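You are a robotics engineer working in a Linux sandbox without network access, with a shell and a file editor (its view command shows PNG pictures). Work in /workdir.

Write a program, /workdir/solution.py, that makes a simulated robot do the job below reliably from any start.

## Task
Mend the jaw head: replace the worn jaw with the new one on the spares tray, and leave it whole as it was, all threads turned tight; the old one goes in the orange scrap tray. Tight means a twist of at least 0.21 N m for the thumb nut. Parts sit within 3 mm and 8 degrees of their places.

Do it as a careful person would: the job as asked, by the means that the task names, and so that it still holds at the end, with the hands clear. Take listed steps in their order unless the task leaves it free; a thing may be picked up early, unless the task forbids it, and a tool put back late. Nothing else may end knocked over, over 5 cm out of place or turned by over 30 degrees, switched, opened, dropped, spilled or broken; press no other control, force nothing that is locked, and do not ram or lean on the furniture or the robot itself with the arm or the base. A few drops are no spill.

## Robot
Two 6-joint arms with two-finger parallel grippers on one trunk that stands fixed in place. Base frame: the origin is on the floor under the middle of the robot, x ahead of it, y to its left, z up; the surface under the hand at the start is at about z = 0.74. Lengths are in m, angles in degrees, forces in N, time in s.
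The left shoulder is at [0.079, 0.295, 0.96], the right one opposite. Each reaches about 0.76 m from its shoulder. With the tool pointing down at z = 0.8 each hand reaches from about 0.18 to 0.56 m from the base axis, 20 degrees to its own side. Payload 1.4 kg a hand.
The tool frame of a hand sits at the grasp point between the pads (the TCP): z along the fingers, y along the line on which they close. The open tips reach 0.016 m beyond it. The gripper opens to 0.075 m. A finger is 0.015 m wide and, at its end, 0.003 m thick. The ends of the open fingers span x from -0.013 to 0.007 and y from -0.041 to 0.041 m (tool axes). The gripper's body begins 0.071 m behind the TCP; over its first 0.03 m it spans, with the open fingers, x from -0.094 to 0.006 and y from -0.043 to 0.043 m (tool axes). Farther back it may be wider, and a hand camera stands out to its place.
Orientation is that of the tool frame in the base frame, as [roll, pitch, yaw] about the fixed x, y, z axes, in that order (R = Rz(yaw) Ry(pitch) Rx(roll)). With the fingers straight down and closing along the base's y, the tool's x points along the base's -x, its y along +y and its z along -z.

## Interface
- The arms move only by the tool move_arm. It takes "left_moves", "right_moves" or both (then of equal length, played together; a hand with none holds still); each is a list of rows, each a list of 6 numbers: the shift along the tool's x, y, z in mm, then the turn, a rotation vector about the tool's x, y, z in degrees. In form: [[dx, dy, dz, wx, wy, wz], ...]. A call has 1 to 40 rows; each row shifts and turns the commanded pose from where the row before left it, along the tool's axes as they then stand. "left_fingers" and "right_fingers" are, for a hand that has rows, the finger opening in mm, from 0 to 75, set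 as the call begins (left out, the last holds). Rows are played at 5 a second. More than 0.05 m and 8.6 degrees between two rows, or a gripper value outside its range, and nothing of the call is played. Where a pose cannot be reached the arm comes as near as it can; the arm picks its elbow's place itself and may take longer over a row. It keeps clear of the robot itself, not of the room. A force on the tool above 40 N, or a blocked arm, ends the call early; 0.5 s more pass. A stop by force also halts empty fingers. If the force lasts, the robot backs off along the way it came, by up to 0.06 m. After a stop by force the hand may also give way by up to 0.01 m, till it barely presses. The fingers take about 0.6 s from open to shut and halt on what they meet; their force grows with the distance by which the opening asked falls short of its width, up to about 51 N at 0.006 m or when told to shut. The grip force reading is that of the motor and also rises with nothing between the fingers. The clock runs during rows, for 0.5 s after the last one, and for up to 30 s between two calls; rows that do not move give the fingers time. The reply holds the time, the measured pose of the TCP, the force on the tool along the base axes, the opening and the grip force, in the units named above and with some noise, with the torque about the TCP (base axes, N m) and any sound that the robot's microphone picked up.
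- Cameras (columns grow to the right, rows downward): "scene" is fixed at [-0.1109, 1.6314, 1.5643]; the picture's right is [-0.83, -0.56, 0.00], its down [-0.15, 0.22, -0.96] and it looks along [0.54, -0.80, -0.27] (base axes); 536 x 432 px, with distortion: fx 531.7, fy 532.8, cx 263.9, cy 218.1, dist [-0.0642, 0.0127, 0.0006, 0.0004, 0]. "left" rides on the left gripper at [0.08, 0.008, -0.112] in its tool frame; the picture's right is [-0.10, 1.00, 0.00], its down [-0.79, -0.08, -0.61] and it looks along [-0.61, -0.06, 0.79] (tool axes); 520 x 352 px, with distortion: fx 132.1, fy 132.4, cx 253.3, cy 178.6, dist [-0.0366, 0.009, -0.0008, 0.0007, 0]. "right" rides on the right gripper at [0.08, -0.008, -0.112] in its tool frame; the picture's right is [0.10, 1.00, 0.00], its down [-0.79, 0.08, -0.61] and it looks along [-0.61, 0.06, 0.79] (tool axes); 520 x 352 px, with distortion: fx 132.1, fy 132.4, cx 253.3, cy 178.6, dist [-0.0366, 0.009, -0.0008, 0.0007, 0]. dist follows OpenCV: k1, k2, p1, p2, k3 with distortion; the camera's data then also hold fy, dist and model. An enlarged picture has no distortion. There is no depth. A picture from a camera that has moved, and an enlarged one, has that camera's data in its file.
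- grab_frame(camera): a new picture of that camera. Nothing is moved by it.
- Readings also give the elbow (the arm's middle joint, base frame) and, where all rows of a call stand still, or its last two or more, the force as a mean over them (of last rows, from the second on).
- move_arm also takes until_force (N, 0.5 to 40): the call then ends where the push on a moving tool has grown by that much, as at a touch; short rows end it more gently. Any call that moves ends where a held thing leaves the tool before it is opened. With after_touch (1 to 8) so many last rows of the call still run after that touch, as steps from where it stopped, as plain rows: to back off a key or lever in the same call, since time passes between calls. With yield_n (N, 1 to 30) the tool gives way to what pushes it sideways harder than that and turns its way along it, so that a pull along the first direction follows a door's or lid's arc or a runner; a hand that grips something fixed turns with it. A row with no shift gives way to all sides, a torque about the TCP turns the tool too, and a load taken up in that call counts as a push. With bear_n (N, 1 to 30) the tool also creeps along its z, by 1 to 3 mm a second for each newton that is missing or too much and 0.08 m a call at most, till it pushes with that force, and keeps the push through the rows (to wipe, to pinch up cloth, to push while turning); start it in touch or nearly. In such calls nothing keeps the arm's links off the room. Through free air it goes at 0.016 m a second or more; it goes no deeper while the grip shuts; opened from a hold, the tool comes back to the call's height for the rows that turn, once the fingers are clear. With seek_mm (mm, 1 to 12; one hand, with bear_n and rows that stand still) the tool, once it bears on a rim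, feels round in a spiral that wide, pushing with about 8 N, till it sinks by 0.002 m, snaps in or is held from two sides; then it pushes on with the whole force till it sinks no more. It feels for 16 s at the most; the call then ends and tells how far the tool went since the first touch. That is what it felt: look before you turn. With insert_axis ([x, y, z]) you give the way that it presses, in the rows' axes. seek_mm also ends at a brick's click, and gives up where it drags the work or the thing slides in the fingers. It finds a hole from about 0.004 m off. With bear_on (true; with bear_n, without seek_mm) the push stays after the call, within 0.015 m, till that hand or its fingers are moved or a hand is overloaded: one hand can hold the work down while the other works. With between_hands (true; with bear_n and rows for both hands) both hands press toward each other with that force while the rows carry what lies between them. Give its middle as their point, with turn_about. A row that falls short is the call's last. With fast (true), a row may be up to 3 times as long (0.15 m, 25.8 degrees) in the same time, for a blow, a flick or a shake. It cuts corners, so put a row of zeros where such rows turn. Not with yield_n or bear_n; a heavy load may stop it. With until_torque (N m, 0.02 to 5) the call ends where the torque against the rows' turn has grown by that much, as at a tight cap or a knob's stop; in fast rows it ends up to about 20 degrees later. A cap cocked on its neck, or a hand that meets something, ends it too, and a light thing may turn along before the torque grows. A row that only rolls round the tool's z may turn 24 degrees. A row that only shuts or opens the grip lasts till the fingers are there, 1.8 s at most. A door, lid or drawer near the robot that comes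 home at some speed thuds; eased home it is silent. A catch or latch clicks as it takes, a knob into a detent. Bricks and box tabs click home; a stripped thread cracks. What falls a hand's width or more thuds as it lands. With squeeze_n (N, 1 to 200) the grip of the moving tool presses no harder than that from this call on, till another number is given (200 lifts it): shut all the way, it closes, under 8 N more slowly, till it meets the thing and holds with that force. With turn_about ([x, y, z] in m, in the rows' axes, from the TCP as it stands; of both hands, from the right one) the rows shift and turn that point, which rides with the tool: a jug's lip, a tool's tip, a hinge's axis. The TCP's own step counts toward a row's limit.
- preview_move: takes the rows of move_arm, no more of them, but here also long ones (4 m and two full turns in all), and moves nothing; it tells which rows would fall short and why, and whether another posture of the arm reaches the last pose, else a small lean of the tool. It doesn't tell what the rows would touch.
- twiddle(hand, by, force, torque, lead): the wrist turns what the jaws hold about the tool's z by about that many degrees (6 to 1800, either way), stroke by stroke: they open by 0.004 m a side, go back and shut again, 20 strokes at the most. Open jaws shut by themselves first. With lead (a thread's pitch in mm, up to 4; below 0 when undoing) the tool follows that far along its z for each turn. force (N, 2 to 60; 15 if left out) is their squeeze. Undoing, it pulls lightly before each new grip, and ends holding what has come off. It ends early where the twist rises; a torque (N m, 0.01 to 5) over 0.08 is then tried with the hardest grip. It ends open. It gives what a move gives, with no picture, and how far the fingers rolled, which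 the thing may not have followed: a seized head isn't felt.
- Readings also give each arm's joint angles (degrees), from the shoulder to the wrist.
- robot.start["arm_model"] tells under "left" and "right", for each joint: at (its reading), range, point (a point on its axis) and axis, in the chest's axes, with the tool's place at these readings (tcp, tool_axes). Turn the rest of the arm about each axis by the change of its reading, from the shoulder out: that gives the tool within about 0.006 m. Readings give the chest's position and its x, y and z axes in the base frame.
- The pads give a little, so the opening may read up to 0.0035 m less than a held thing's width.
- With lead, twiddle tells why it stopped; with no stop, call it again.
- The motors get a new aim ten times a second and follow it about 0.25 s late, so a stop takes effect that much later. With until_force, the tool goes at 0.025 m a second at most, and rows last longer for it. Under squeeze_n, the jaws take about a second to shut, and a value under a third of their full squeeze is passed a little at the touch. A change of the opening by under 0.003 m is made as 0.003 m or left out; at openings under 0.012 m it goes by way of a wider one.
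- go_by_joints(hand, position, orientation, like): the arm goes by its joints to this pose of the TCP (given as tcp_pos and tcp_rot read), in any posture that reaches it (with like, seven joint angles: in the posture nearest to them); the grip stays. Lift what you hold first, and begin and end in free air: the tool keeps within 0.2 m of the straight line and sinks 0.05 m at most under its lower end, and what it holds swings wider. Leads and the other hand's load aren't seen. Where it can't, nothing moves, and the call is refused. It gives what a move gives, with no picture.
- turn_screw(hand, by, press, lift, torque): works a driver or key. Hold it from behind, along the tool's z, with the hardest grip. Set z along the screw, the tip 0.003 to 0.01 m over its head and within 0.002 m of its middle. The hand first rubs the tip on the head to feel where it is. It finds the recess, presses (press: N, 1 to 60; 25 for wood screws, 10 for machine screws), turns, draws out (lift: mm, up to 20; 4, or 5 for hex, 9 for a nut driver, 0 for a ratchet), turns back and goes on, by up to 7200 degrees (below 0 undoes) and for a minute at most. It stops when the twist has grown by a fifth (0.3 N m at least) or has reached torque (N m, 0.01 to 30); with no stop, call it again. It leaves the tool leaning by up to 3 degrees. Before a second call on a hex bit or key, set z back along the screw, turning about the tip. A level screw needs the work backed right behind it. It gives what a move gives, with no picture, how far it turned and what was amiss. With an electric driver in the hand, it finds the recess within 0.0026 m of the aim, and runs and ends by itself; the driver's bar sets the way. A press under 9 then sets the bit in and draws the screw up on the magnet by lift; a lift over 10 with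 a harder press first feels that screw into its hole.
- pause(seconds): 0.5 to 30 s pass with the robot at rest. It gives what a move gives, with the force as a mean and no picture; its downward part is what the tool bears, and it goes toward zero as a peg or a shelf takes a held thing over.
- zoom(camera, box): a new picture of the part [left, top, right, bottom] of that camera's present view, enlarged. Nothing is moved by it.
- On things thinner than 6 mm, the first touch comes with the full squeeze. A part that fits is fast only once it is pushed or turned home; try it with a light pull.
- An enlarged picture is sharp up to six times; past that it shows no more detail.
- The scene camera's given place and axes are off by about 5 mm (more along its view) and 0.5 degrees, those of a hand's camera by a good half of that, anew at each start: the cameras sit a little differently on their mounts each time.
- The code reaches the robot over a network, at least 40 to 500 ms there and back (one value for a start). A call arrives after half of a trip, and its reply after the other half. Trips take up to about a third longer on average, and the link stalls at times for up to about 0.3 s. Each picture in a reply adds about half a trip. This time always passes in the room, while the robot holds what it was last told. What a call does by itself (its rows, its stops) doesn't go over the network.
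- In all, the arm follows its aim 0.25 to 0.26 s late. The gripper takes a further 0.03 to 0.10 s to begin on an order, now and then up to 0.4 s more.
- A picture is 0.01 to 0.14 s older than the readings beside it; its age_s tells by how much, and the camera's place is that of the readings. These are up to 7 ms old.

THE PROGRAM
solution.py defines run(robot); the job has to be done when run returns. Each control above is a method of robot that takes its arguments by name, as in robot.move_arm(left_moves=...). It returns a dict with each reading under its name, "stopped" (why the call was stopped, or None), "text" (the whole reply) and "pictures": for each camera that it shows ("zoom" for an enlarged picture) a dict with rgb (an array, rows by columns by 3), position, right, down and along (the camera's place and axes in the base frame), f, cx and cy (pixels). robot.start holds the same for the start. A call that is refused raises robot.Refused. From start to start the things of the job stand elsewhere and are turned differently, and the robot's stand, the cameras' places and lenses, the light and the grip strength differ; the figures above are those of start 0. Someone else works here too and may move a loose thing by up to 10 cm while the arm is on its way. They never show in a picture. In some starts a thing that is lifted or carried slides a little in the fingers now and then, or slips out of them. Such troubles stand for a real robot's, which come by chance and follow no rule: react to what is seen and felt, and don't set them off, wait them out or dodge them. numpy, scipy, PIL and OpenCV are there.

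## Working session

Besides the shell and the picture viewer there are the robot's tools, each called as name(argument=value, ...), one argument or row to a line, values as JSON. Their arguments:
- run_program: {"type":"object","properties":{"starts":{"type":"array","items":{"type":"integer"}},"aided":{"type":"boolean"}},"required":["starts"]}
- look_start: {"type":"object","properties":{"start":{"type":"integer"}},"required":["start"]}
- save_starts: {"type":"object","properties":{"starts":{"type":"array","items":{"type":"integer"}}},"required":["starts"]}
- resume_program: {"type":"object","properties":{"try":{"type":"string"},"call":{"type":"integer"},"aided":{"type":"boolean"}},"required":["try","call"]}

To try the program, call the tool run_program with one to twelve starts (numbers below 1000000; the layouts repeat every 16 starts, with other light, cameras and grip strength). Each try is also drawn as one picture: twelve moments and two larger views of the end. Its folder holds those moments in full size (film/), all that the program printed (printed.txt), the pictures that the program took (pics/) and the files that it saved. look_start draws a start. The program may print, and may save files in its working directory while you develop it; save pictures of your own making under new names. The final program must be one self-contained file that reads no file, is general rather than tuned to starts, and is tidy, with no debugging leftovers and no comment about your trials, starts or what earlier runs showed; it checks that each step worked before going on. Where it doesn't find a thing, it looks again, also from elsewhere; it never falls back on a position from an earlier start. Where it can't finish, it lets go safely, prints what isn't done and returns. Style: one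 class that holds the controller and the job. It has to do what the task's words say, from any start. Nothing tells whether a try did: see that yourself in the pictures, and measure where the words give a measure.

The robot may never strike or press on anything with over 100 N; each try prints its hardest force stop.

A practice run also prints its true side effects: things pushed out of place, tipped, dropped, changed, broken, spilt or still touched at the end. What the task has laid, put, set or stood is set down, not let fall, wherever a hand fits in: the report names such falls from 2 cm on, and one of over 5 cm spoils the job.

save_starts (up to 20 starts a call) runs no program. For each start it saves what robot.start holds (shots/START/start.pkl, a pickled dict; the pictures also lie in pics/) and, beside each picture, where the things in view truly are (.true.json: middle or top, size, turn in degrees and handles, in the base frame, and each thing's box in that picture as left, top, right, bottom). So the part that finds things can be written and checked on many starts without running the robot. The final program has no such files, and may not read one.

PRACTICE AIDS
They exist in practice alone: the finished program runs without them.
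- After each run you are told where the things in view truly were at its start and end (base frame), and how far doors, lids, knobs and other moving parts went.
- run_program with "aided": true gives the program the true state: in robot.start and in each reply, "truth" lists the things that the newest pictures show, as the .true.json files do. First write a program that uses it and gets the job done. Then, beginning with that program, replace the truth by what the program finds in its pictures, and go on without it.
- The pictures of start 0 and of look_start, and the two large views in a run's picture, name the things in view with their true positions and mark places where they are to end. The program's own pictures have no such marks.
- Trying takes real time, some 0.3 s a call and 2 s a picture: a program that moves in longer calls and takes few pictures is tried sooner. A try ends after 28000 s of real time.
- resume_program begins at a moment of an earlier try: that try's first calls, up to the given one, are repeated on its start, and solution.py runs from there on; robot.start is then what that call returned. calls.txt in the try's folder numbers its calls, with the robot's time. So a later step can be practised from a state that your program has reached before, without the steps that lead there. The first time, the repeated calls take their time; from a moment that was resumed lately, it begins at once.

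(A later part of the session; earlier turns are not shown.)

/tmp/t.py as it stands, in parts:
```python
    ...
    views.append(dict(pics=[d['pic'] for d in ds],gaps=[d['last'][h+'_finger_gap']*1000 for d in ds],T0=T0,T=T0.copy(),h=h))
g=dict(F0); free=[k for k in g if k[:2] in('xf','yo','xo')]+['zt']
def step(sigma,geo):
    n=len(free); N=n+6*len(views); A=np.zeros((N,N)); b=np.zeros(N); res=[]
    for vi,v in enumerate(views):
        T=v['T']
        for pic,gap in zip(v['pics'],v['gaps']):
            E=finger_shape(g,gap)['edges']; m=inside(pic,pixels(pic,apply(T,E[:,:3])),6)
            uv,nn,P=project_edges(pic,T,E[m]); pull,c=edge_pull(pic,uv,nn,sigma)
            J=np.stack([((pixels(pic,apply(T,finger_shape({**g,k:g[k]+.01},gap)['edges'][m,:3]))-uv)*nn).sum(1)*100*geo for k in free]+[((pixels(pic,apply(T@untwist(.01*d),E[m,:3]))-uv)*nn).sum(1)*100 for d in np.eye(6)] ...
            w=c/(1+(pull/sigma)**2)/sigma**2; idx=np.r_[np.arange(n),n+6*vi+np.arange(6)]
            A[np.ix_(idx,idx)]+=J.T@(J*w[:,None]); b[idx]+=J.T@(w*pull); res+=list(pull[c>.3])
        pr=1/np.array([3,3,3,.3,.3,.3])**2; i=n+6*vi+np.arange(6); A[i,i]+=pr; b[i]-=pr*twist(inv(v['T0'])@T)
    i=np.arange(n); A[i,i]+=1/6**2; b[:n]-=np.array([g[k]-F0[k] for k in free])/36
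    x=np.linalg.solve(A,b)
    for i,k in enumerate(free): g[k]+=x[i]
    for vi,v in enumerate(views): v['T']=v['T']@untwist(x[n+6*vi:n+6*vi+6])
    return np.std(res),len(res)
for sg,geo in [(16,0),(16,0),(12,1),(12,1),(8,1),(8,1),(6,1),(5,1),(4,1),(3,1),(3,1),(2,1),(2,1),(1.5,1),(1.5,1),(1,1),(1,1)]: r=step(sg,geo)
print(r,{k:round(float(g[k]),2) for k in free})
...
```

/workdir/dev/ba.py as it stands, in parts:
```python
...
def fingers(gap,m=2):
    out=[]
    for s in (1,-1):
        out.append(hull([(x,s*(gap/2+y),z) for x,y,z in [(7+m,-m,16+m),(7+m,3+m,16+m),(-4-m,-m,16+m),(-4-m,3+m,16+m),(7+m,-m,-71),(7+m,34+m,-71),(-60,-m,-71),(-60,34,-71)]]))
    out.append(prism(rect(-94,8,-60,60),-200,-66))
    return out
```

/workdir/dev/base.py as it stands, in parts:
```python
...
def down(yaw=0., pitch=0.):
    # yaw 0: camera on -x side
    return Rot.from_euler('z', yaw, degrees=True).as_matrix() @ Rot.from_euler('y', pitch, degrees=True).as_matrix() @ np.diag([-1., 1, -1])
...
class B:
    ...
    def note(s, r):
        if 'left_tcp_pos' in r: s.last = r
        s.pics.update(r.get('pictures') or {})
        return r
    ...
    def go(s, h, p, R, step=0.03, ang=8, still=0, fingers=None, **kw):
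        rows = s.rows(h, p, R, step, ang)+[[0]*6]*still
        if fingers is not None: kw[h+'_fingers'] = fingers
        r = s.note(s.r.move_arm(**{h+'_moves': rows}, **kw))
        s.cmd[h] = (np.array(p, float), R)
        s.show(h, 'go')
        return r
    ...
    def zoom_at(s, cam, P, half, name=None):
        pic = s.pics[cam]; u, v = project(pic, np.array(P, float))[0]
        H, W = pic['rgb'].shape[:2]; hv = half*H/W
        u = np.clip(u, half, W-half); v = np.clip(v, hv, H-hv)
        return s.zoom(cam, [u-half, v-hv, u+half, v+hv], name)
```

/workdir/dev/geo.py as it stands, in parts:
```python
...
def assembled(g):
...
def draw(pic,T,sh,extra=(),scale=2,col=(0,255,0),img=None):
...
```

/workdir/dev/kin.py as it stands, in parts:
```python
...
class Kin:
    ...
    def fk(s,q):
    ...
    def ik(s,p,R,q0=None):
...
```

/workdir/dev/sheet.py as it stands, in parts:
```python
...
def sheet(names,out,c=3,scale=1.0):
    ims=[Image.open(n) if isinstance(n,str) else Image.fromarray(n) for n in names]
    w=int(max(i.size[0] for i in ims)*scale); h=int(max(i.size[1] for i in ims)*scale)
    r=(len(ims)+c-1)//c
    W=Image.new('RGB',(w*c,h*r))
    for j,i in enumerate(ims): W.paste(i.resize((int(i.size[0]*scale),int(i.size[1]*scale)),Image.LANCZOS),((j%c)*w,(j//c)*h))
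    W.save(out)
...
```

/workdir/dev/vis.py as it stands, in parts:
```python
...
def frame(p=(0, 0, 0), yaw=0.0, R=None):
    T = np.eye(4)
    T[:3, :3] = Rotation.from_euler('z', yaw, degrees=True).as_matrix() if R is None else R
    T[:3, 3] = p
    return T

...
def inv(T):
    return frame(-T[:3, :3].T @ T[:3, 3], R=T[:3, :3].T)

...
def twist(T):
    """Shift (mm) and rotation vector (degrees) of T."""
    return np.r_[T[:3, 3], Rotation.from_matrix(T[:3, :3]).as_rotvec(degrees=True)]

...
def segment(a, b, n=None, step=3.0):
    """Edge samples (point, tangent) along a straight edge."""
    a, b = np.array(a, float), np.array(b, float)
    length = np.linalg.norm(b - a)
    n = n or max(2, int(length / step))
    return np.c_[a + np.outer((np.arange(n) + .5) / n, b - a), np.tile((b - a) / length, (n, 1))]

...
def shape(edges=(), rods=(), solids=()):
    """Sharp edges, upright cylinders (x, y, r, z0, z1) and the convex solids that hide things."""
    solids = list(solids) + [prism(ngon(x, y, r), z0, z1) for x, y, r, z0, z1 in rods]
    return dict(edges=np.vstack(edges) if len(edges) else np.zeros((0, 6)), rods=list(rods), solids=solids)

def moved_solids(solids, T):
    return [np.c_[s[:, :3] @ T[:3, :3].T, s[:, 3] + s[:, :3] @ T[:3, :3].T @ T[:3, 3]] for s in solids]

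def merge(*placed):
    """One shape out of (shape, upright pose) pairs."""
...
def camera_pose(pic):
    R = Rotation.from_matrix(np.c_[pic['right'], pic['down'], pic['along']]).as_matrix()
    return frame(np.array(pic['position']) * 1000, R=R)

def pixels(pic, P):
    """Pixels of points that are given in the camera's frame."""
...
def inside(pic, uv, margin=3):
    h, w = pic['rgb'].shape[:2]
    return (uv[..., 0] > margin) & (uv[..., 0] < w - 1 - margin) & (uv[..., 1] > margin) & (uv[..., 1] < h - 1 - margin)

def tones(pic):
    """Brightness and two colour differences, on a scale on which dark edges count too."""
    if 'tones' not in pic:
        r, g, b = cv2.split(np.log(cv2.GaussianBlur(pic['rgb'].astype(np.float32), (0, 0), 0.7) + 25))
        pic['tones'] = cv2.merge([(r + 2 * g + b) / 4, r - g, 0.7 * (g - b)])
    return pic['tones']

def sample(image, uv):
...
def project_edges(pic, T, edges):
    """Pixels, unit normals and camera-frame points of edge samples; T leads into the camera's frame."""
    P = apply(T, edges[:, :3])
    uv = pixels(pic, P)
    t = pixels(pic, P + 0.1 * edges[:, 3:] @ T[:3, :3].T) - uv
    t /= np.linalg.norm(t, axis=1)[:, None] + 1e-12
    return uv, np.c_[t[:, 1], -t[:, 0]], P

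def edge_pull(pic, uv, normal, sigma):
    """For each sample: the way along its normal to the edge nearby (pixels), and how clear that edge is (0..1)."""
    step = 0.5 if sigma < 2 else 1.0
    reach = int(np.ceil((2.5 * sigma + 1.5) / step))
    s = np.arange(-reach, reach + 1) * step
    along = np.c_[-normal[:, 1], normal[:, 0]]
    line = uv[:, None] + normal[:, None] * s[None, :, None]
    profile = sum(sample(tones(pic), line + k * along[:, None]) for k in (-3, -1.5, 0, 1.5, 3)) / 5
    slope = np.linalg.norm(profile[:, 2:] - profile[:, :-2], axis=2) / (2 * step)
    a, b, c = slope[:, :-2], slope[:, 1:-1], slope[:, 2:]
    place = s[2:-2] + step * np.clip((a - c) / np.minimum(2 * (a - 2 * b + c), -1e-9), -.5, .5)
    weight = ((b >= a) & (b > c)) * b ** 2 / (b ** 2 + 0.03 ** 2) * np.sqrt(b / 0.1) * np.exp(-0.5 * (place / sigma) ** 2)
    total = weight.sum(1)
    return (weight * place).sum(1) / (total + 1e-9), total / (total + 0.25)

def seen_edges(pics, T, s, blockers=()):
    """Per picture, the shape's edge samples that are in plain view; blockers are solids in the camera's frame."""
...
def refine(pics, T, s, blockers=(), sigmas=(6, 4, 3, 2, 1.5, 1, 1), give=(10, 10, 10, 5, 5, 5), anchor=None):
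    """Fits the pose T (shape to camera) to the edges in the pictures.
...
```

View /tmp/a.png

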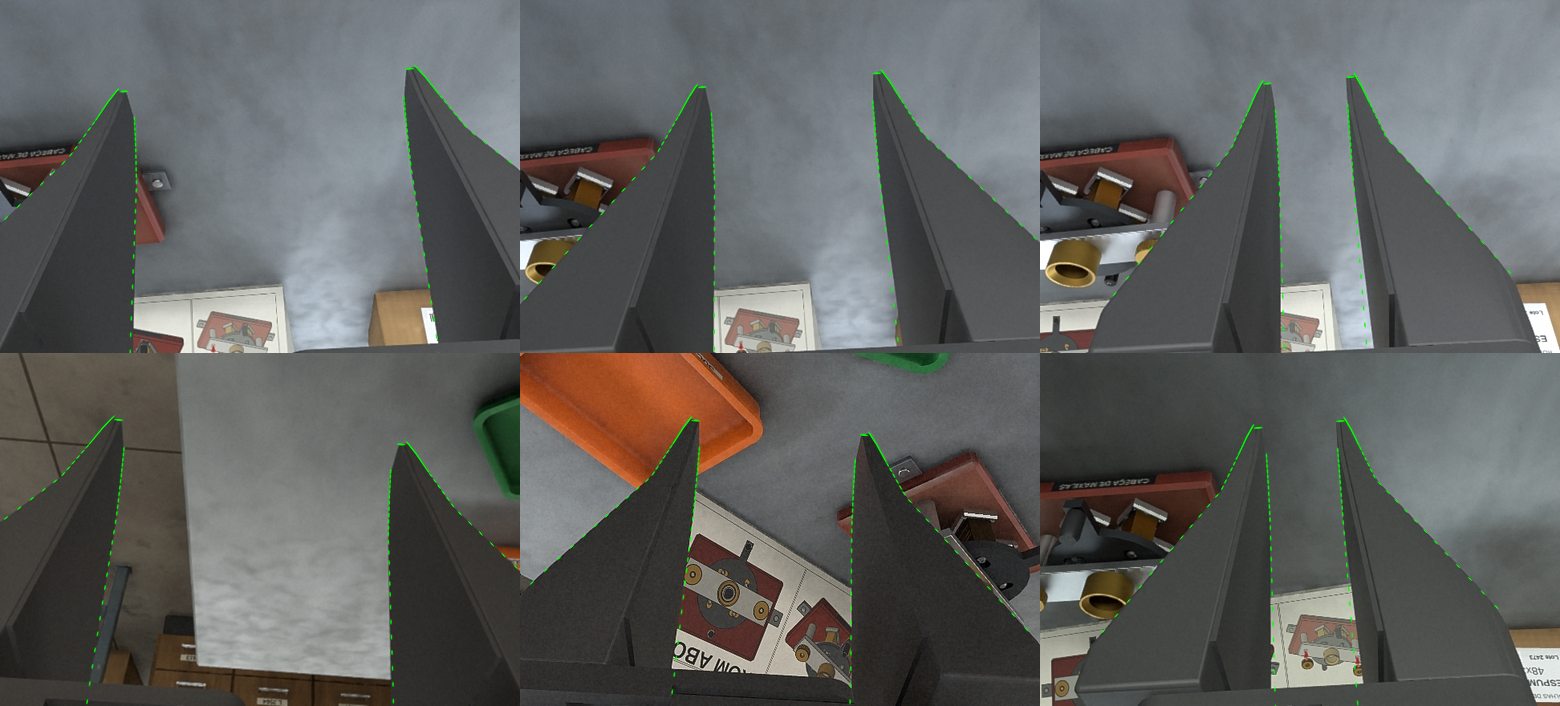

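```bash
cd /workdir; cat > dev/fing.py <<'EOF'
from ba import *
ZS=[15,8,0,-15,-35,-55]
F0={}
for i,(xf,yo,z) in enumerate(zip([-1,-6,-12,-22,-35,-50],[2.3,3.6,5,7.5,16,24],ZS)): F0[f'xf{i}']=xf;F0[f'yo{i}']=yo;F0[f'xo{i}']=6.5;F0[f'yi{i}']=0;F0[f'zo{i}']=z
F0['zt']=16; F0['xt']=6
def finger_shape(g,gap):
    E=[]
    for s in (1,-1):
        for line in ([(g[f'xf{i}'],g[f'yi{i}'],z) for i,z in enumerate(ZS)][1:],[(g[f'xo{i}'],g[f'yo{i}'],g[f'zo{i}']) for i,z in enumerate(ZS)]):
            for a,b in zip(line,line[1:]): E.append(segment([a[0],s*(gap/2+a[1]),a[2]],[b[0],s*(gap/2+b[1]),b[2]],6))
        E.append(segment([g['xt'],s*(gap/2+0.5),g['zt']],[g['xt'],s*(gap/2+2),g['zt']],3))
    return shape(E)
EOF
sed -i "s/free=\[k for k in g if k\[:2\] in('xf','yo','xo')\]+\['zt'\]/free=[k for k in g if k[:2] in('xf','yo','xo','yi')]+['zo3','xt']/; s/A\[i,i\]+=1\/6\*\*2; b\[:n\]-=np.array(\[g\[k\]-F0\[k\] for k in free\])\/36/A[i,i]+=1\/36; b[:n]-=np.array([g[k]-F0[k] for k in free])\/36/; s/(1,1),(1,1)\]/(1,1),(1,1)]+[(1,1)]*10/" /tmp/t.py; cp /tmp/t.py dev/fit_fingers.py; python3 /tmp/t.py
```

```text
(np.float64(0.25521581185957565), 3326) {'xf0': -1.0, 'yo0': 2.59, 'xo0': 6.57, 'yi0': 0.0, 'xf1': -10.68, 'yo1': 3.96, 'xo1': 6.55, 'yi1': 0.01, 'xf2': -17.9, 'yo2': 5.39, 'xo2': 6.47, 'yi2': 0.07, 'xf3': -31.38, 'yo3': 7.54, 'xo3': 6.75, 'yi3': 1.01, 'xf4': -49.22, 'yo4': 16.84, 'xo4': 6.74, 'yi4': 2.16, 'xf5': -50.02, 'yo5': 24.9, 'xo5': 6.98, 'yi5': -0.31, 'zo3': -12.84, 'xt': 5.61}
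left [-1.76  0.98 -0.91 -0.26  0.12  0.14]
right [-0.51 -0.85 -0.21  0.2   0.14 -0.05]
left [-1.27 -1.    1.98 -0.21  0.07  0.04]
right [-1.91 -0.69  0.55 -0.06 -0.29  0.01]
left [ 1.02  0.57 -1.94 -0.06 -0.18  0.4 ]
right [-3.16 -0.96  5.33  0.08  0.14  0.01]
left [-0.13  0.1   0.63 -0.12 -0.28  0.21]
right [-2.14 -0.78  7.56  0.32  0.17 -0.13]
left [1.8  1.84 0.99 0.24 0.31 0.1 ]
right [-0.66  0.44  0.53  0.09 -0.01 -0.01]
left [ 2.67 -2.1   0.17  0.2   0.01  0.12]
right [-2.32 -0.52  2.67 -0.31 -0.1  -0.35]
```

```bash
cd /workdir; python3 - <<'EOF'
s=open('dev/vis.py').read()
s=s.replace('''        pic['tones'] = cv2.merge([(r + 2 * g + b) / 4, r - g, 0.7 * (g - b)])
''','''        pic['tones'] = cv2.merge([(r + 2 * g + b) / 4, r - g, 0.7 * (g - b)])
        pic['grain'] = 0.008 + 1.2 * np.percentile(np.linalg.norm(np.diff(pic['tones'], axis=1), axis=2), 50)
''')
s=s.replace("b ** 2 / (b ** 2 + 0.03 ** 2) * np.sqrt(b / 0.1)","b ** 4 / (b ** 4 + pic['grain'] ** 4) * np.sqrt(b / 0.06)")
s+='''
def edge_maps(pic, spread):
    """For eight directions of the normal: how near each pixel lies to a clear edge of that direction (0..1)."""
    t = cv2.GaussianBlur(tones(pic), (0, 0), 0.8)
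    gx, gy = cv2.Sobel(t, -1, 1, 0) / 8, cv2.Sobel(t, -1, 0, 1) / 8
    c, s, power = (gx * gx - gy * gy).sum(2), (2 * gx * gy).sum(2), (gx * gx + gy * gy).sum(2)
    norm = np.hypot(c, s) + 1e-12
    strength = power / (power + (1.5 * pic['grain']) ** 2)
    disc = cv2.getStructuringElement(cv2.MORPH_ELLIPSE, (2 * spread + 1,) * 2)
    maps = []
    for a in np.arange(8) * np.pi / 4:
        match = np.maximum(0, (c * np.cos(a) + s * np.sin(a)) / norm) ** 3 * strength
        maps.append(cv2.GaussianBlur(cv2.dilate(match.astype(np.float32), disc), (0, 0), 0.7 * spread))
    maps = np.array(maps)
    return maps - 0.5 * maps.mean(0)

def search(pic, view, s, guesses, radius, step, blockers=(), keep=4):
    """Slides each guessed pose (world) level over the table; gives the poses whose edges match best.

    view leads from the world into the camera's frame."""
    ticks = np.arange(-(radius // step), radius // step + 1) * step
    shifts = np.array([(x, y, 0) for x in ticks for y in ticks if np.hypot(x, y) <= radius + 1e-6], float)
    depth = max(40.0, (view @ guesses[0])[2, 3])
    maps = edge_maps(pic, int(np.clip(round(0.4 * step * pic['f'] / depth), 1, 6)))
    h, w = maps.shape[1:]
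    found = []
    for guess in guesses:
        edges = seen_edges([pic], view @ guess, s, blockers)[0]
        if len(edges) < 20:
            continue
        _, normal, P = project_edges(pic, view @ guess, edges[::max(1, len(edges) // 200)])
        way = np.round(np.arctan2(normal[:, 1], normal[:, 0]) * 8 / np.pi).astype(int) % 8
        uv = pixels(pic, P + (shifts @ view[:3, :3].T)[:, None])
        u, v = np.clip(uv[..., 0] + .5, 0, w - 1).astype(int), np.clip(uv[..., 1] + .5, 0, h - 1).astype(int)
        score = (maps[way, v, u] * inside(pic, uv)).mean(1)
        found += [(score[i], frame(shifts[i]) @ guess) for i in np.argsort(-score)[:12]]
    best = []
    for _, T in sorted(found, key=lambda f: -f[0]):
        gaps = [twist(inv(B) @ T) for B in best]
        if all(np.linalg.norm(g[:3]) > 2.1 * step or np.linalg.norm(g[3:]) > 25 for g in gaps):
            best.append(T)
            if len(best) == keep:
                break
    return best
'''
open('dev/vis.py','w').write(s)
EOF
cat > /tmp/t.py <<'EOF'
import sys,pickle,time,glob; sys.path.insert(0,'dev')
from fing import *; from sheet import sheet
np.set_printoptions(precision=1,suppress=True,linewidth=170)
_,g=pickle.load(open('/tmp/ba1.pkl','rb')); sh=assembled(g)
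fv,_=pickle.load(open('/tmp/fing.pkl','rb')); out={}
for si,s in enumerate((0,1,3,4,6,14)):
  C,hy,am,chest=pickle.load(open(f'runs/005_start{s}/meta.pkl','rb')); H=frame([C[0]*1000,C[1]*1000,740],hy)
  for hi,h in enumerate(('left','right')):
    M=fv[2*si+hi]['T']; obs=[]; sh_=[]
    for f in sorted(glob.glob(f'runs/005_start{s}/V_{h}_*.pkl')):
        d=pickle.load(open(f,'rb')); pic=d['pic']; view=inv(camera_pose(pic)); bl=moved_solids(fingers(75),M)
        c=search(pic,view,sh,[H@frame(yaw=a) for a in (-5,0,5)],30,4,bl,3)
        T,shr,n=max((refine([pic],view@x,sh,bl) for x in c),key=lambda r:r[1])
        obs.append(dict(T=T,M=M,M0=fv[2*si+hi]['T0'],view=view,last=d['last'],H=H,f=f,share=shr)); sh_.append(shr)
    out[s,h]=(obs,am[h],chest)
    e=np.array([twist(inv(o['view']@H)@o['T']) for o in obs])
    print(s,h,np.round(np.array(sh_)*100).astype(int),'mean',e.mean(0),'sd',e.std(0))
pickle.dump(out,open('/tmp/obs.pkl','wb'))
EOF
time python3 /tmp/t.py
```

```text
0 left [95 91 48 92 87 91 88 48 46 58 94] mean [10.1 -5.5  4.3 -1.7 -1.6  2.5] sd [7.  4.2 1.5 0.9 0.4 1.5]
0 right [44 43 34 50 47 41 44] mean [ -4.1 -24.   -5.5  -1.4   0.5  -0.5] sd [2.6 1.6 4.3 0.4 1.5 1.6]
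1 left [92 90 92 92 88 93 91 62 91 68 94] mean [ 7.9 -6.7  3.2  1.  -2.7 -3.3] sd [4.  6.7 1.4 0.8 0.8 0.3]
1 right [88 88 90 70 48 47 88] mean [ -6.4 -12.1  -7.8  -1.4   1.2   1.6] sd [4.1 5.1 3.9 0.6 1.3 0.9]
3 left [94 92 90 48 56 46 93] mean [ 10.8 -20.1   7.3  -0.7  -0.7  -1.8] sd [4.7 5.1 6.3 0.8 1.8 0.9]
3 right [95 93 92 93 92 95 91 90 93 83 95] mean [ 3.7  3.2 -2.3  0.8 -0.  -2.8] sd [5.2 3.2 1.1 0.5 0.4 0.2]
4 left [91 93 92 94 89 91 90 88 88 80 92] mean [ 2.9 -3.   1.7 -0.7 -1.2  0.1] sd [1.9 2.1 1.4 0.2 0.2 0.2]
4 right [95 92 92 92 84 75 94] mean [ 6.3 15.6  5.7  1.1 -1.5  0.3] sd [2.6 2.7 2.8 0.2 0.5 0.7]
6 left [92 94 92 92 91 93 88 60 92 67 92] mean [12.8 -2.8  4.1  1.6 -3.6 -1.3] sd [5.1 5.  2.1 0.7 1.  0.6]
6 right [85 82 82 78 73 81 85] mean [ 3.6 -4.2 -2.8 -0.9 -0.  -0.6] sd [0.6 1.7 2.2 0.2 0.2 0.6]
14 left [91 90 89 87 88 90 87 52 51 77 91] mean [-5.8  5.4 -4.3  1.   1.   0.5] sd [2.5 2.8 1.5 0.7 0.8 0.6]
14 right [92 91 70 92 80 89 93] mean [-4.3 14.1  4.4  2.3  0.6  1.5] sd [2.6 2.9 2.6 0.4 0.5 0.5]
real	0m17.648s
user	0m34.130s
sys	0m0.666s
```

```bash
cd /workdir; cat > /tmp/t2.py <<'EOF'
import sys,pickle,time,glob; sys.path.insert(0,'dev')
from fing import *; from sheet import sheet
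out=pickle.load(open('/tmp/obs.pkl','rb')); _,g=pickle.load(open('/tmp/ba1.pkl','rb')); sh=assembled(g); ims=[]
for s,h,k in [(0,'right',0),(0,'right',1),(0,'left',2),(0,'left',7),(3,'left',3),(14,'left',8)]:
    o=out[s,h][0][k]; pic=pickle.load(open(o['f'],'rb'))['pic']
    im=draw(pic,o['T'],sh,scale=1); ims.append(draw(pic,o['view']@o['H'],sh,scale=1,col=(255,0,255),img=im))
sheet(ims,'/tmp/a.png',3)
EOF
python3 /tmp/t2.py
```

```text
(no output)
```

View /tmp/a.png

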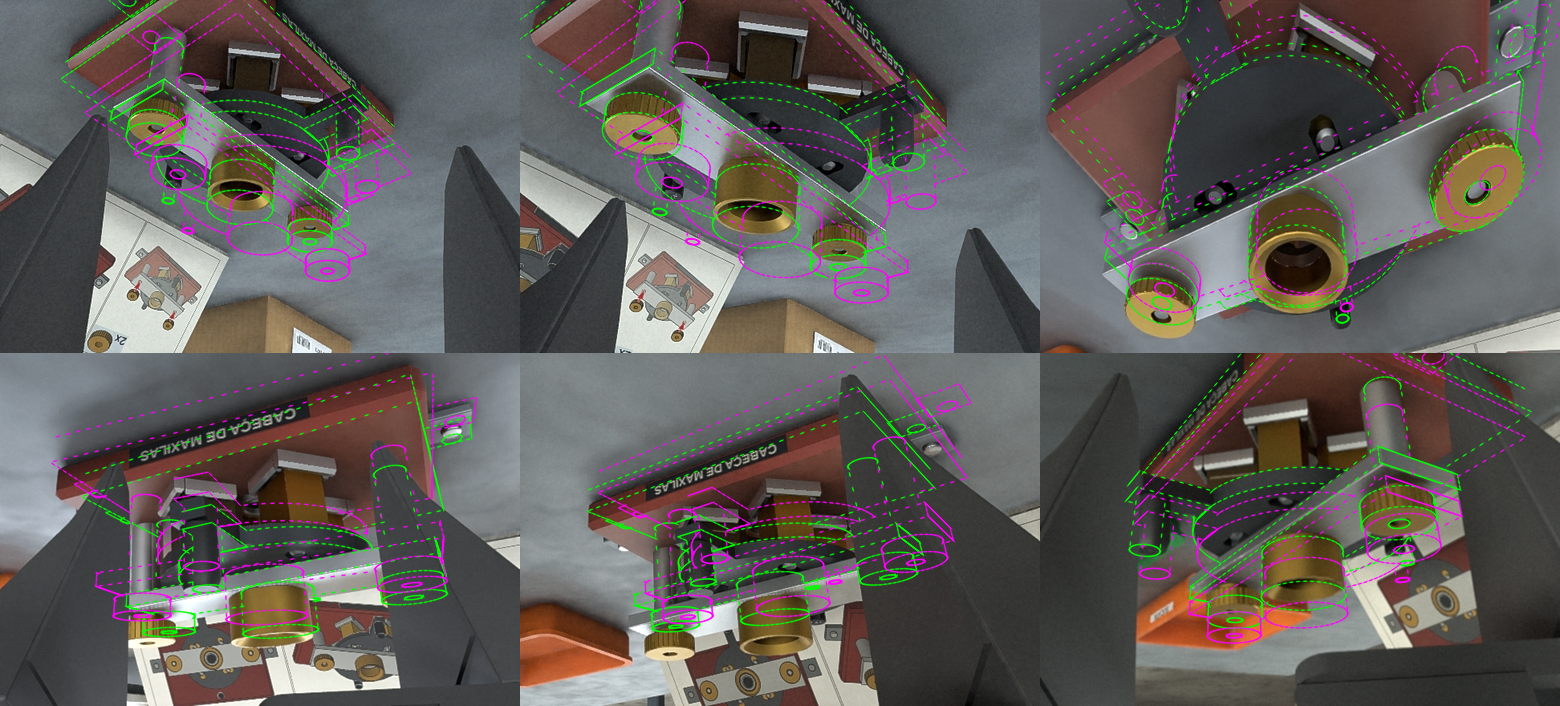

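```bash
cd /workdir; cat > /tmp/t3.py <<'EOF'
import sys,pickle,time,glob; sys.path.insert(0,'dev')
from fing import *; from kin import Kin
from scipy.optimize import least_squares
np.set_printoptions(precision=2,suppress=True,linewidth=170)
out=pickle.load(open('/tmp/obs.pkl','rb')); _,g=pickle.load(open('/tmp/ba1.pkl','rb')); sh=assembled(g)
def FK(k,q):
    p,R,J=k.fk(q); return frame(p*1000,R=R),J
res={}
for (s,h),(obs,am,chest) in out.items():
    k=Kin(am,np.array(chest))
    for o in obs:
        q=np.array(o['last'][h+'_joint angles'])[[0,1,3,4,5,6]]; o['q']=q
        o['tool']=inv(o['view'])@o['M0']; o['F'],o['J']=FK(k,q)
    def pred(x,o): return FK(k,o['q']+x[:6])[0]@inv(o['F'])@o['tool']@inv(o['M'])
    def r(x,ob): return np.concatenate([twist(inv(o['T'])@inv(pred(x,o))@o['H']@frame([x[6],x[7],x[8]],x[9]))/[1,1,1,.3,.3,.3] for o in ob]+[x[:6]/3,x[6:9]/.5,x[9:]/.3])
    for it in range(2):
        good=[o for o in obs if o['share']>0.8]
        if not good:
            o=obs[0]; pic=pickle.load(open(o['f'],'rb'))['pic']; bl=moved_solids(fingers(75),o['M'])
            c=search(pic,o['view'],sh,[o['H']@frame([0,0,z],yaw=a) for a in (-5,0,5) for z in (-12,0,12)],40,4,bl,4)
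            o['T'],o['share'],n=max((refine([pic],o['view']@x,sh,bl,sigmas=(10,8,6,4,3,2,1.5,1,1)) for x in c),key=lambda r:r[1]); good=[o]
        x=least_squares(r,np.zeros(10),args=(good,)).x
        if it==0:
          for o in obs:
            if o['share']<0.85:
                pic=pickle.load(open(o['f'],'rb'))['pic']; bl=moved_solids(fingers(75),o['M'])
                o['T'],o['share'],n=refine([pic],inv(pred(x,o))@o['H'],sh,bl,sigmas=(10,8,6,4,3,2,1.5,1,1))
    # residual at the tool, in head axes
    e=np.array([np.r_[(o['H']@inv(o['T'])@o['M'])[:3,3]-(inv(frame(x[6:9],0))@pred(x,o)@o['M'])[:3,3],twist(inv(o['T'])@inv(pred(x,o))@o['H'])[3:]] for o in good])
    print(s,h,len(good),'off',x[:6],x[6:9],'sd',e.std(0),'fk-read',np.abs(np.array([twist(inv(o['F'])@o['tool'])[:3] for o in obs])).max().round(1))
    if (s,h) in ((6,'left'),(0,'left')): print(e)
pickle.dump(out,open('/tmp/obs2.pkl','wb'))
EOF
python3 /tmp/t3.py
```

```text
0 left 10 off [ 0.53  1.59 -2.    2.55  1.55 -2.53] [-1.53  0.51 -0.25] sd [1.23 2.04 1.08 0.13 0.09 0.13] fk-read 0.7
[[ 1.17  0.44 -0.28  0.    0.17  0.46]
 [ 1.54  0.87  0.53  0.01  0.23  0.39]
 [ 0.45  0.46 -0.37  0.04  0.41  0.33]
 [ 1.33 -2.21  0.99  0.18  0.17  0.13]
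 [ 2.66 -2.68  1.9   0.29  0.28  0.24]
 [ 2.13  2.    1.02 -0.09  0.33  0.49]
 [ 3.18  1.52  1.52 -0.13  0.32  0.5 ]
 [-0.82  0.17 -1.31 -0.    0.17  0.49]
 [-0.51 -4.87 -1.21 -0.17  0.18  0.22]
 [ 0.54 -1.2  -0.7   0.08  0.12  0.26]]
0 right 7 off [ 1.03 -1.76  2.32 -4.16  0.13 -0.86] [0.41 0.2  0.04] sd [0.48 1.94 0.79 0.14 0.08 0.14] fk-read 0.7
1 left 10 off [-1.16  1.38 -1.59  2.35 -1.34  2.96] [-1.13  0.3  -0.23] sd [0.78 1.43 0.6  0.06 0.07 0.12] fk-read 0.8
1 right 7 off [ 0.78 -1.63  2.26 -3.43  0.44  1.55] [0.4  0.18 0.01] sd [0.51 1.42 0.94 0.11 0.06 0.17] fk-read 1.2
3 left 7 off [ 0.02  1.07 -1.34  2.27  2.2   1.91] [-0.31 -0.07 -0.17] sd [0.41 1.62 0.76 0.07 0.19 0.11] fk-read 0.5
3 right 11 off [-0.09  0.66 -0.85  0.95 -0.25 -2.86] [-0.43 -0.57  0.02] sd [0.56 1.48 0.44 0.11 0.1  0.17] fk-read 0.8
4 left 11 off [-0.04  0.95 -1.4   1.52  0.42 -0.71] [-0.87  0.21  0.3 ] sd [1.85 2.11 1.21 0.14 0.11 0.26] fk-read 0.6
4 right 7 off [-0.76  0.25  0.54  1.   -0.21 -0.33] [-0.33 -0.33 -0.55] sd [2.29 2.68 2.89 0.1  0.09 0.22] fk-read 0.8
6 left 10 off [-1.96  2.25 -2.82  3.87 -3.11  0.29] [-1.55  0.46 -0.21] sd [1.05 1.93 1.32 0.08 0.13 0.14] fk-read 0.7
[[ 2.26  1.9  -0.85 -0.02  0.12 -0.18]
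 [ 2.74  1.08  1.03 -0.03  0.26 -0.27]
 [ 1.45  1.02  0.02 -0.01  0.41 -0.32]
 [ 2.83 -2.13  1.53 -0.09  0.13 -0.57]
 [ 1.3  -3.28  1.49  0.12  0.33 -0.38]
 [ 2.67  1.43  1.55  0.12  0.3  -0.22]
 [ 0.51  1.2   1.25  0.09  0.5  -0.13]
 [-0.45  1.78 -1.84 -0.04  0.14 -0.25]
 [ 0.5  -3.05 -1.74 -0.09  0.11 -0.48]
 [ 1.47  0.16 -0.95  0.05  0.14 -0.5 ]]
6 right 5 off [-0.23 -0.83  1.27 -1.09 -1.16 -0.68] [ 0.07  0.05 -0.04] sd [0.59 0.72 1.21 0.08 0.11 0.23] fk-read 1.1
14 left 10 off [-0.21 -0.8   0.73 -1.34 -1.17 -0.68] [ 1.73 -0.54  0.24] sd [1.18 0.98 1.29 0.07 0.13 0.15] fk-read 1.8
14 right 7 off [ 0.62  0.97 -1.21  1.33  2.72  1.05] [-0.21 -0.16 -0.04] sd [1.   1.66 0.47 0.14 0.17 0.33] fk-read 0.6
```

```bash
cd /workdir
(cat dev/base.py; sed 1,2d dev/kin.py) > solution.py; cat >> solution.py <<'EOF'
def run(robot):
    import io, contextlib
    with contextlib.redirect_stdout(io.StringIO()): main(robot)
def main(robot):
    b = B(robot); h='left'
    T = {t['name']: t for t in robot.start['truth']}
    br = T['funnel bridge']; C = np.array(br['centre']); C[2] = 0.79; hy = br['yaw']+90
    k = Kin(robot.start['arm_model'][h], np.array(robot.start['chest position']))
    b.go('right', [0.25,-0.42,0.98], down(0,-10), step=0.045)
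    p0 = C+[0,0,0.12]; R0 = down(-15,-22)
    b.go(h, p0, R0, still=2)
    b.note(robot.grab_frame(camera=h))
    q0,_ = k.ik(p0,R0); log=[]
    def path(qs):
        rows=[]
        for q in qs:
            p,R,_=k.fk(q); rows+=b.rows(h,p,R,n=1); b.cmd[h]=(p,R)
        b.note(robot.move_arm(left_moves=rows))
    def shot(tag,q):
        n='S%03d'%len(log); b.zoom_at(h,C,100,n); log.append((tag,n,q))
    sg=np.array([1,1,-1,1,1,1])*np.array([0.15,0.15,0.2,0.4,0.4,0.4])
    for i in list(range(1,7))+list(range(5,-7,-1))+list(range(-5,3)):
        q=q0+sg*i; path([q,q]); shot('stair',q)
    rng=np.random.default_rng(0)
    A=np.array([1,1,-1,1,1,1])*np.array([0.8,0.7,0.9,1.5,1.5,1.5])
    for mode in ('none','d1','d2','d3'):
        for j in range(6):
            path([q0+rng.choice([-1,1],6)*1.5]*2+[q0]*2)
            if mode=='d1': path([q0+A*a*(-1)**i for i,a in enumerate(np.linspace(1,0.15,10)) for _ in range(2)]+[q0]*2)
            if mode=='d2': path([q0+A*a*(-1)**i for i,a in enumerate(np.linspace(1.5,0.2,16))]+[q0]*2)
            if mode=='d3': path([q0+A*a*(-1)**i for i,a in enumerate(np.linspace(1,0.15,12)) for _ in range(3)]+[q0]*2)
            shot(mode,q0)
    pickle.dump((log,C,hy,robot.start['arm_model'],robot.start['chest position']),open('meta.pkl','wb'))
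EOF
```

```text
(no output)
```

run_program(
  starts=[0,4,6],
  aided=true,
)

```text
start 0: the program ran to its end; ended at 187 s after 121 calls; force stops 0; side effects: none; picture: runs/006_start0/film.png
truly, at the start (base frame, m): jaw middle [0.504, 0.201, 0.781], turned 135.0 degrees; jaw middle [0.466, -0.165, 0.765], turned -14.0 degrees; cam ring middle [0.508, 0.18, 0.812], turned -90.0 degrees; funnel bridge middle [0.525, 0.18, 0.82], turned -90.0 degrees; thumb nut middle [0.525, 0.25, 0.82], turned -90.0 degrees; thumb nut middle [0.525, 0.11, 0.82], turned -90.0 degrees; orange scrap tray top [0.64, -0.12, 0.744], turned -90.0 degrees; spares tray middle [0.47, -0.166, 0.748], turned -104.0 degrees
truly, at the end (base frame, m): jaw middle [0.546, 0.159, 0.781], turned -45.0 degrees; jaw middle [0.504, 0.201, 0.781], turned 135.0 degrees; jaw middle [0.466, -0.165, 0.765], turned -14.0 degrees; cam ring middle [0.508, 0.18, 0.812], turned -90.0 degrees; funnel bridge middle [0.525, 0.18, 0.82], turned -90.0 degrees; thumb nut middle [0.525, 0.25, 0.82], turned -90.0 degrees; thumb nut middle [0.525, 0.11, 0.82], turned -90.0 degrees; worn jaw middle [0.504, 0.159, 0.781], turned -135.0 degrees; orange scrap tray top [0.64, -0.12, 0.744], turned -90.0 degrees; leaflet middle [0.823, 0.167, 0.873], turned -91.0 degrees; scrap tray middle [0.64, -0.12, 0.755], turned -90.0 degrees; spares tray middle [0.47, -0.166, 0.748], turned -104.0 degrees

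start 4: the program ran to its end; ended at 189 s after 121 calls; force stops 0; side effects: none; picture: runs/006_start4/film.png
truly, at the start (base frame, m): jaw middle [0.504, 0.251, 0.781], turned 135.0 degrees; jaw middle [0.477, -0.076, 0.765], turned -21.0 degrees; cam ring middle [0.508, 0.23, 0.812], turned -90.0 degrees; funnel bridge middle [0.525, 0.23, 0.82], turned -90.0 degrees; thumb nut middle [0.525, 0.3, 0.82], turned -90.0 degrees; thumb nut middle [0.525, 0.16, 0.82], turned -90.0 degrees; worn jaw middle [0.504, 0.209, 0.781], turned -135.0 degrees; orange scrap tray top [0.64, -0.07, 0.744], turned -90.0 degrees; spares tray middle [0.481, -0.077, 0.748], turned -111.0 degrees; scrap tray middle [0.64, -0.07, 0.755], turned -90.0 degrees
truly, at the end (base frame, m): jaw middle [0.546, 0.209, 0.781], turned -45.0 degrees; jaw middle [0.504, 0.251, 0.781], turned 135.0 degrees; jaw middle [0.477, -0.076, 0.765], turned -21.0 degrees; cam ring middle [0.508, 0.23, 0.812], turned -90.0 degrees; funnel bridge middle [0.525, 0.23, 0.82], turned -90.0 degrees; thumb nut middle [0.525, 0.3, 0.82], turned -90.0 degrees; thumb nut middle [0.525, 0.16, 0.82], turned -90.0 degrees; worn jaw middle [0.504, 0.209, 0.781], turned -135.0 degrees; orange scrap tray top [0.64, -0.07, 0.744], turned -90.0 degrees; leaflet middle [0.776, 0.268, 0.873], turned -81.0 degrees; spares tray middle [0.481, -0.077, 0.748], turned -111.0 degrees; scrap tray middle [0.64, -0.07, 0.755], turned -90.0 degrees

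start 6: the program ran to its end; ended at 202 s after 121 calls; force stops 0; side effects: none; picture: runs/006_start6/film.png
truly, at the start (base frame, m): jaw middle [0.504, 0.151, 0.781], turned 135.0 degrees; jaw middle [0.394, -0.192, 0.765], turned 19.0 degrees; cam ring middle [0.508, 0.13, 0.812], turned -90.0 degrees; funnel bridge middle [0.525, 0.13, 0.82], turned -90.0 degrees; thumb nut middle [0.525, 0.2, 0.82], turned -90.0 degrees; thumb nut middle [0.525, 0.06, 0.82], turned -90.0 degrees; worn jaw middle [0.504, 0.109, 0.781], turned -135.0 degrees; orange scrap tray top [0.64, -0.17, 0.744], turned -90.0 degrees; spares tray middle [0.397, -0.191, 0.748], turned -71.0 degrees
truly, at the end (base frame, m): jaw middle [0.546, 0.109, 0.781], turned -45.0 degrees; jaw middle [0.504, 0.151, 0.781], turned 135.0 degrees; jaw middle [0.394, -0.192, 0.765], turned 19.0 degrees; cam ring middle [0.508, 0.13, 0.812], turned -90.0 degrees; funnel bridge middle [0.525, 0.13, 0.82], turned -90.0 degrees; thumb nut middle [0.525, 0.2, 0.82], turned -90.0 degrees; thumb nut middle [0.525, 0.06, 0.82], turned -90.0 degrees; worn jaw middle [0.504, 0.109, 0.781], turned -135.0 degrees; orange scrap tray top [0.64, -0.17, 0.744], turned -90.0 degrees; leaflet middle [0.756, 0.179, 0.873], turned -79.0 degrees; spares tray middle [0.397, -0.191, 0.748], turned -71.0 degrees; scrap tray middle [0.64, -0.17, 0.755], turned -90.0 degrees
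```

```bash
cd /workdir; cat > /tmp/t4.py <<'EOF'
import sys,pickle,time,glob; sys.path.insert(0,'dev')
from fing import *; from kin import Kin
np.set_printoptions(precision=2,suppress=True,linewidth=200)
_,g=pickle.load(open('/tmp/ba1.pkl','rb')); sh=assembled(g); fv,_=pickle.load(open('/tmp/fing.pkl','rb'))
for s,si in ((0,0),(4,3),(6,4)):
    log,C,hy,am,chest=pickle.load(open(f'runs/006_start{s}/meta.pkl','rb')); H=frame([C[0]*1000,C[1]*1000,740],hy); M=fv[2*si]['T']; k=Kin(am['left'],np.array(chest))
    bl=moved_solids(fingers(75),M); rows=[]; D=None
    for tag,n,q in log:
        d=pickle.load(open(f'runs/006_start{s}/{n}.pkl','rb')); pic=d['pic']; view=inv(camera_pose(pic))
        if D is None:
            c=search(pic,view,sh,[H@frame([0,0,z],yaw=a) for a in (-5,0,5) for z in (-10,0,10)],30,4,bl,3)
            T,shr,_=max((refine([pic],view@x,sh,bl) for x in c),key=lambda r:r[1])
        else: T,shr,_=refine([pic],view@D,sh,bl,sigmas=(8,6,4,3,2,1.5,1,1))
        D=inv(view)@T
        tool=H@inv(T)@M; qt,_=k.ik(tool[:3,3]/1000,tool[:3,:3],q)
        rows.append((tag,q,np.array(d['last']['left_joint angles'])[[0,1,3,4,5,6]],qt,tool,shr))
    q0=rows[-1][1]; off=np.mean([r[3]-r[1] for r in rows],0)
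    print('start',s,'min share',min(r[5] for r in rows))
    if s!=6:
      for r in rows[:26:1]:
        if r[0]=='stair': print((r[1]-q0)[[0,2,3]],'read',r[2]-q0,'true',r[3]-q0-off)
    for mode in ('none','d1','d2','d3'):
        e=np.array([twist(inv(rows[-1][4])@r[4]) for r in rows if r[0]==mode]); p=np.array([r[4][:3,3]-rows[-1][4][:3,3] for r in rows if r[0]==mode])
        print(mode,'pos sd',p.std(0),'mean',p.mean(0),'rot sd',e[:,3:].std(0))
EOF
python3 /tmp/t4.py
```

```text
start 0 min share 0.9085714285714286
[ 0.15 -0.2   0.4 ] read [ 0.17 -0.15  0.05  0.41  0.21  0.32] true [ 0.22 -0.28  0.02  0.33  0.24  0.33]
[ 0.3 -0.4  0.8] read [ 0.37 -0.15 -0.05  0.61  0.61  0.72] true [ 0.23 -0.09 -0.19  0.61  0.55  0.61]
[ 0.45 -0.6   1.2 ] read [ 0.37 -0.15 -0.05  0.61  0.81  0.82] true [ 0.25 -0.12 -0.14  0.58  0.81  0.78]
[ 0.6 -0.8  1.6] read [ 0.57  0.55 -1.05  1.91  1.41  1.42] true [ 0.25  0.63 -1.42  2.05  1.3   1.29]
[ 0.75 -1.    2.  ] read [ 0.57  0.55 -1.05  2.01  1.71  1.72] true [ 0.33  0.61 -1.37  2.04  1.61  1.64]
[ 0.9 -1.2  2.4] read [ 0.87  0.65 -1.05  2.41  2.31  2.12] true [ 0.66  0.66 -1.36  2.41  2.27  2.1 ]
[ 0.75 -1.    2.  ] read [ 0.87  0.65 -0.95  2.11  2.31  2.12] true [ 0.64  0.7  -1.3   2.18  2.23  2.08]
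[ 0.6 -0.8  1.6] read [ 0.67  0.55 -0.35  1.41  1.91  1.82] true [ 0.65  0.62 -0.6   1.43  1.93  1.8 ]
[ 0.45 -0.6   1.2 ] read [ 0.67  0.55 -0.35  1.41  1.61  1.62] true [ 0.62  0.6  -0.58  1.41  1.63  1.55]
[ 0.3 -0.4  0.8] read [ 0.37  0.55 -0.55  1.01  0.81  1.12] true [ 0.44  0.56 -0.66  0.97  0.89  1.15]
[ 0.15 -0.2   0.4 ] read [ 0.27  0.35 -0.05  0.51  0.51  0.52] true [ 0.35  0.35 -0.19  0.46  0.62  0.55]
[0. 0. 0.] read [ 0.17  0.35 -0.35  0.61  0.21  0.22] true [ 0.23  0.37 -0.57  0.61  0.31  0.2 ]
[-0.15  0.2  -0.4 ] read [-0.03  0.25  0.05 -0.09 -0.39 -0.08] true [ 0.05  0.21 -0.01 -0.23 -0.35 -0.11]
[-0.3  0.4 -0.8] read [-0.03  0.15  0.25 -0.39 -0.39 -0.48] true [-0.01  0.1   0.19 -0.48 -0.32 -0.5 ]
[-0.45  0.6  -1.2 ] read [-0.33  0.05  0.25 -0.59 -1.09 -0.78] true [-0.25  0.    0.34 -0.78 -1.   -0.83]
[-0.6  0.8 -1.6] read [-0.43 -0.25  0.75 -1.39 -1.39 -1.18] true [-0.4  -0.28  0.78 -1.57 -1.3  -1.19]
[-0.75  1.   -2.  ] read [-0.53 -0.35  0.95 -1.69 -1.59 -1.68] true [-0.44 -0.51  1.08 -1.88 -1.62 -1.84]
[-0.9  1.2 -2.4] read [-0.63 -0.65  1.25 -2.39 -1.99 -2.18] true [-0.53 -0.74  1.32 -2.52 -1.92 -2.13]
[-0.75  1.   -2.  ] read [-0.63 -0.65  1.25 -2.19 -1.99 -2.08] true [-0.53 -0.78  1.38 -2.4  -1.9  -2.12]
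[-0.6  0.8 -1.6] read [-0.33 -0.65  1.05 -1.59 -1.59 -1.58] true [-0.53 -0.73  1.05 -1.66 -1.64 -1.71]
[-0.45  0.6  -1.2 ] read [-0.43 -0.65  0.85 -1.19 -1.39 -1.48] true [-0.56 -0.7   0.87 -1.26 -1.45 -1.57]
[-0.3  0.4 -0.8] read [-0.33 -0.55  0.65 -0.89 -1.09 -1.28] true [-0.53 -0.68  0.73 -1.08 -1.14 -1.35]
[-0.15  0.2  -0.4 ] read [-0.23 -0.55  0.55 -0.79 -0.59 -0.58] true [-0.51 -0.6   0.55 -0.89 -0.66 -0.66]
[0. 0. 0.] read [-0.13 -0.25  0.05  0.31 -0.29 -0.28] true [-0.4  -0.27 -0.03  0.2  -0.36 -0.3 ]
[ 0.15 -0.2   0.4 ] read [ 0.07 -0.15 -0.05  0.41  0.01  0.22] true [-0.17 -0.11 -0.22  0.35 -0.03  0.11]
[ 0.3 -0.4  0.8] read [ 0.17 -0.15 -0.05  0.41  0.31  0.42] true [-0.09 -0.14 -0.15  0.3   0.23  0.37]
none pos sd [1.3  2.69 4.83] mean [ 0.12  0.21 -0.55] rot sd [0.38 0.63 0.44]
d1 pos sd [0.46 0.28 0.51] mean [-0.18  0.86 -0.19] rot sd [0.03 0.14 0.04]
d2 pos sd [0.37 0.22 0.21] mean [-0.44  1.21  0.21] rot sd [0.11 0.12 0.08]
d3 pos sd [0.33 0.68 0.7 ] mean [ 0.01  0.9  -0.25] rot sd [0.09 0.09 0.06]
start 4 min share 0.9075144508670521
[ 0.15 -0.2   0.4 ] read [-0.19 -0.18  0.12  0.32  0.21  0.13] true [-0.24 -0.16  0.02  0.39  0.25  0.21]
[ 0.3 -0.4  0.8] read [ 0.11  0.12 -0.48  0.82  0.61  0.63] true [ 0.09  0.11 -0.52  0.87  0.75  0.73]
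[ 0.45 -0.6   1.2 ] read [ 0.31  0.22 -0.68  1.12  1.11  1.13] true [ 0.22  0.31 -0.74  1.2   1.1   1.16]
[ 0.6 -0.8  1.6] read [ 0.41  0.32 -0.78  1.62  1.51  1.63] true [ 0.4   0.44 -0.98  1.75  1.43  1.66]
[ 0.75 -1.    2.  ] read [ 0.51  0.32 -0.78  1.82  1.61  1.63] true [ 0.46  0.37 -0.88  1.94  1.61  1.69]
[ 0.9 -1.2  2.4] read [ 0.61  0.52 -0.98  2.22  1.91  2.13] true [ 0.6   0.65 -1.19  2.39  1.89  2.14]
[ 0.75 -1.    2.  ] read [ 0.61  0.62 -0.98  2.22  1.81  2.03] true [ 0.6   0.7  -1.28  2.45  1.88  2.14]
[ 0.6 -0.8  1.6] read [ 0.61  0.52 -0.98  1.92  1.81  1.83] true [ 0.59  0.66 -1.2   2.05  1.86  1.87]
[ 0.45 -0.6   1.2 ] read [ 0.41  0.62 -0.78  1.32  1.51  1.43] true [ 0.61  0.6  -0.92  1.39  1.57  1.53]
[ 0.3 -0.4  0.8] read [ 0.31  0.52 -0.48  0.72  1.01  1.03] true [ 0.57  0.59 -0.59  0.83  1.12  1.12]
[ 0.15 -0.2   0.4 ] read [ 0.31  0.52 -0.28  0.52  0.71  0.63] true [ 0.54  0.53 -0.37  0.52  0.88  0.77]
[0. 0. 0.] read [ 0.21  0.52 -0.28  0.32  0.51  0.33] true [ 0.49  0.49 -0.33  0.38  0.6   0.44]
[-0.15  0.2  -0.4 ] read [-0.09  0.02  0.52 -0.68 -0.19 -0.17] true [ 0.16 -0.02  0.51 -0.64 -0.14 -0.05]
[-0.3  0.4 -0.8] read [-0.19  0.02  0.52 -0.68 -0.59 -0.47] true [ 0.08 -0.02  0.52 -0.66 -0.43 -0.37]
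[-0.45  0.6  -1.2 ] read [-0.29 -0.08  0.52 -1.18 -0.69 -0.87] true [ 0.04 -0.04  0.48 -1.14 -0.59 -0.75]
[-0.6  0.8 -1.6] read [-0.29 -0.08  0.52 -1.18 -0.99 -1.17] true [-0.02 -0.02  0.44 -1.11 -0.91 -1.1 ]
[-0.75  1.   -2.  ] read [-0.59 -0.58  0.92 -1.78 -1.69 -1.67] true [-0.35 -0.46  0.8  -1.67 -1.59 -1.52]
[-0.9  1.2 -2.4] read [-0.79 -0.58  0.92 -1.78 -2.09 -2.07] true [-0.53 -0.53  0.89 -1.74 -1.98 -1.95]
[-0.75  1.   -2.  ] read [-0.69 -0.58  0.92 -1.78 -1.99 -2.07] true [-0.54 -0.52  0.86 -1.72 -1.97 -1.96]
[-0.6  0.8 -1.6] read [-0.69 -0.58  0.82 -1.58 -1.99 -1.77] true [-0.54 -0.5   0.68 -1.46 -1.97 -1.72]
[-0.45  0.6  -1.2 ] read [-0.59 -0.58  0.82 -1.38 -1.59 -1.57] true [-0.55 -0.59  0.8  -1.37 -1.58 -1.52]
[-0.3  0.4 -0.8] read [-0.49 -0.48  0.62 -0.88 -1.19 -0.97] true [-0.51 -0.55  0.61 -0.85 -1.11 -0.89]
[-0.15  0.2  -0.4 ] read [-0.29 -0.58  0.62 -0.88 -0.59 -0.57] true [-0.31 -0.6   0.71 -0.93 -0.55 -0.49]
[0. 0. 0.] read [-0.29 -0.48  0.42 -0.38 -0.29 -0.27] true [-0.28 -0.46  0.35 -0.33 -0.26 -0.17]
[ 0.15 -0.2   0.4 ] read [-0.09 -0.38  0.02  0.12  0.01  0.23] true [-0.09 -0.37  0.05  0.15  0.1   0.34]
[ 0.3 -0.4  0.8] read [ 0.01 -0.28  0.02  0.22  0.31  0.63] true [-0.   -0.35  0.01  0.24  0.36  0.69]
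none pos sd [1.67 3.16 5.59] mean [-0.88 -1.15  0.11] rot sd [0.35 0.73 0.39]
d1 pos sd [0.48 0.54 0.8 ] mean [-0.67 -0.76  0.19] rot sd [0.11 0.09 0.11]
d2 pos sd [0.51 0.58 0.76] mean [-0.25 -0.2   0.97] rot sd [0.1  0.08 0.09]
d3 pos sd [0.35 0.31 0.6 ] mean [0.41 0.1  0.24] rot sd [0.13 0.12 0.07]
start 6 min share 0.9188405797101449
none pos sd [1.43 3.56 5.27] mean [-0.96  0.52 -2.16] rot sd [0.39 0.78 0.55]
d1 pos sd [0.37 0.78 1.09] mean [-0.06  0.79 -0.07] rot sd [0.15 0.12 0.07]
d2 pos sd [0.46 0.33 0.85] mean [-0.43  1.33  0.  ] rot sd [0.06 0.05 0.12]
d3 pos sd [0.45 0.48 0.67] mean [-0.46  0.24 -0.74] rot sd [0.08 0.08 0.09]
```

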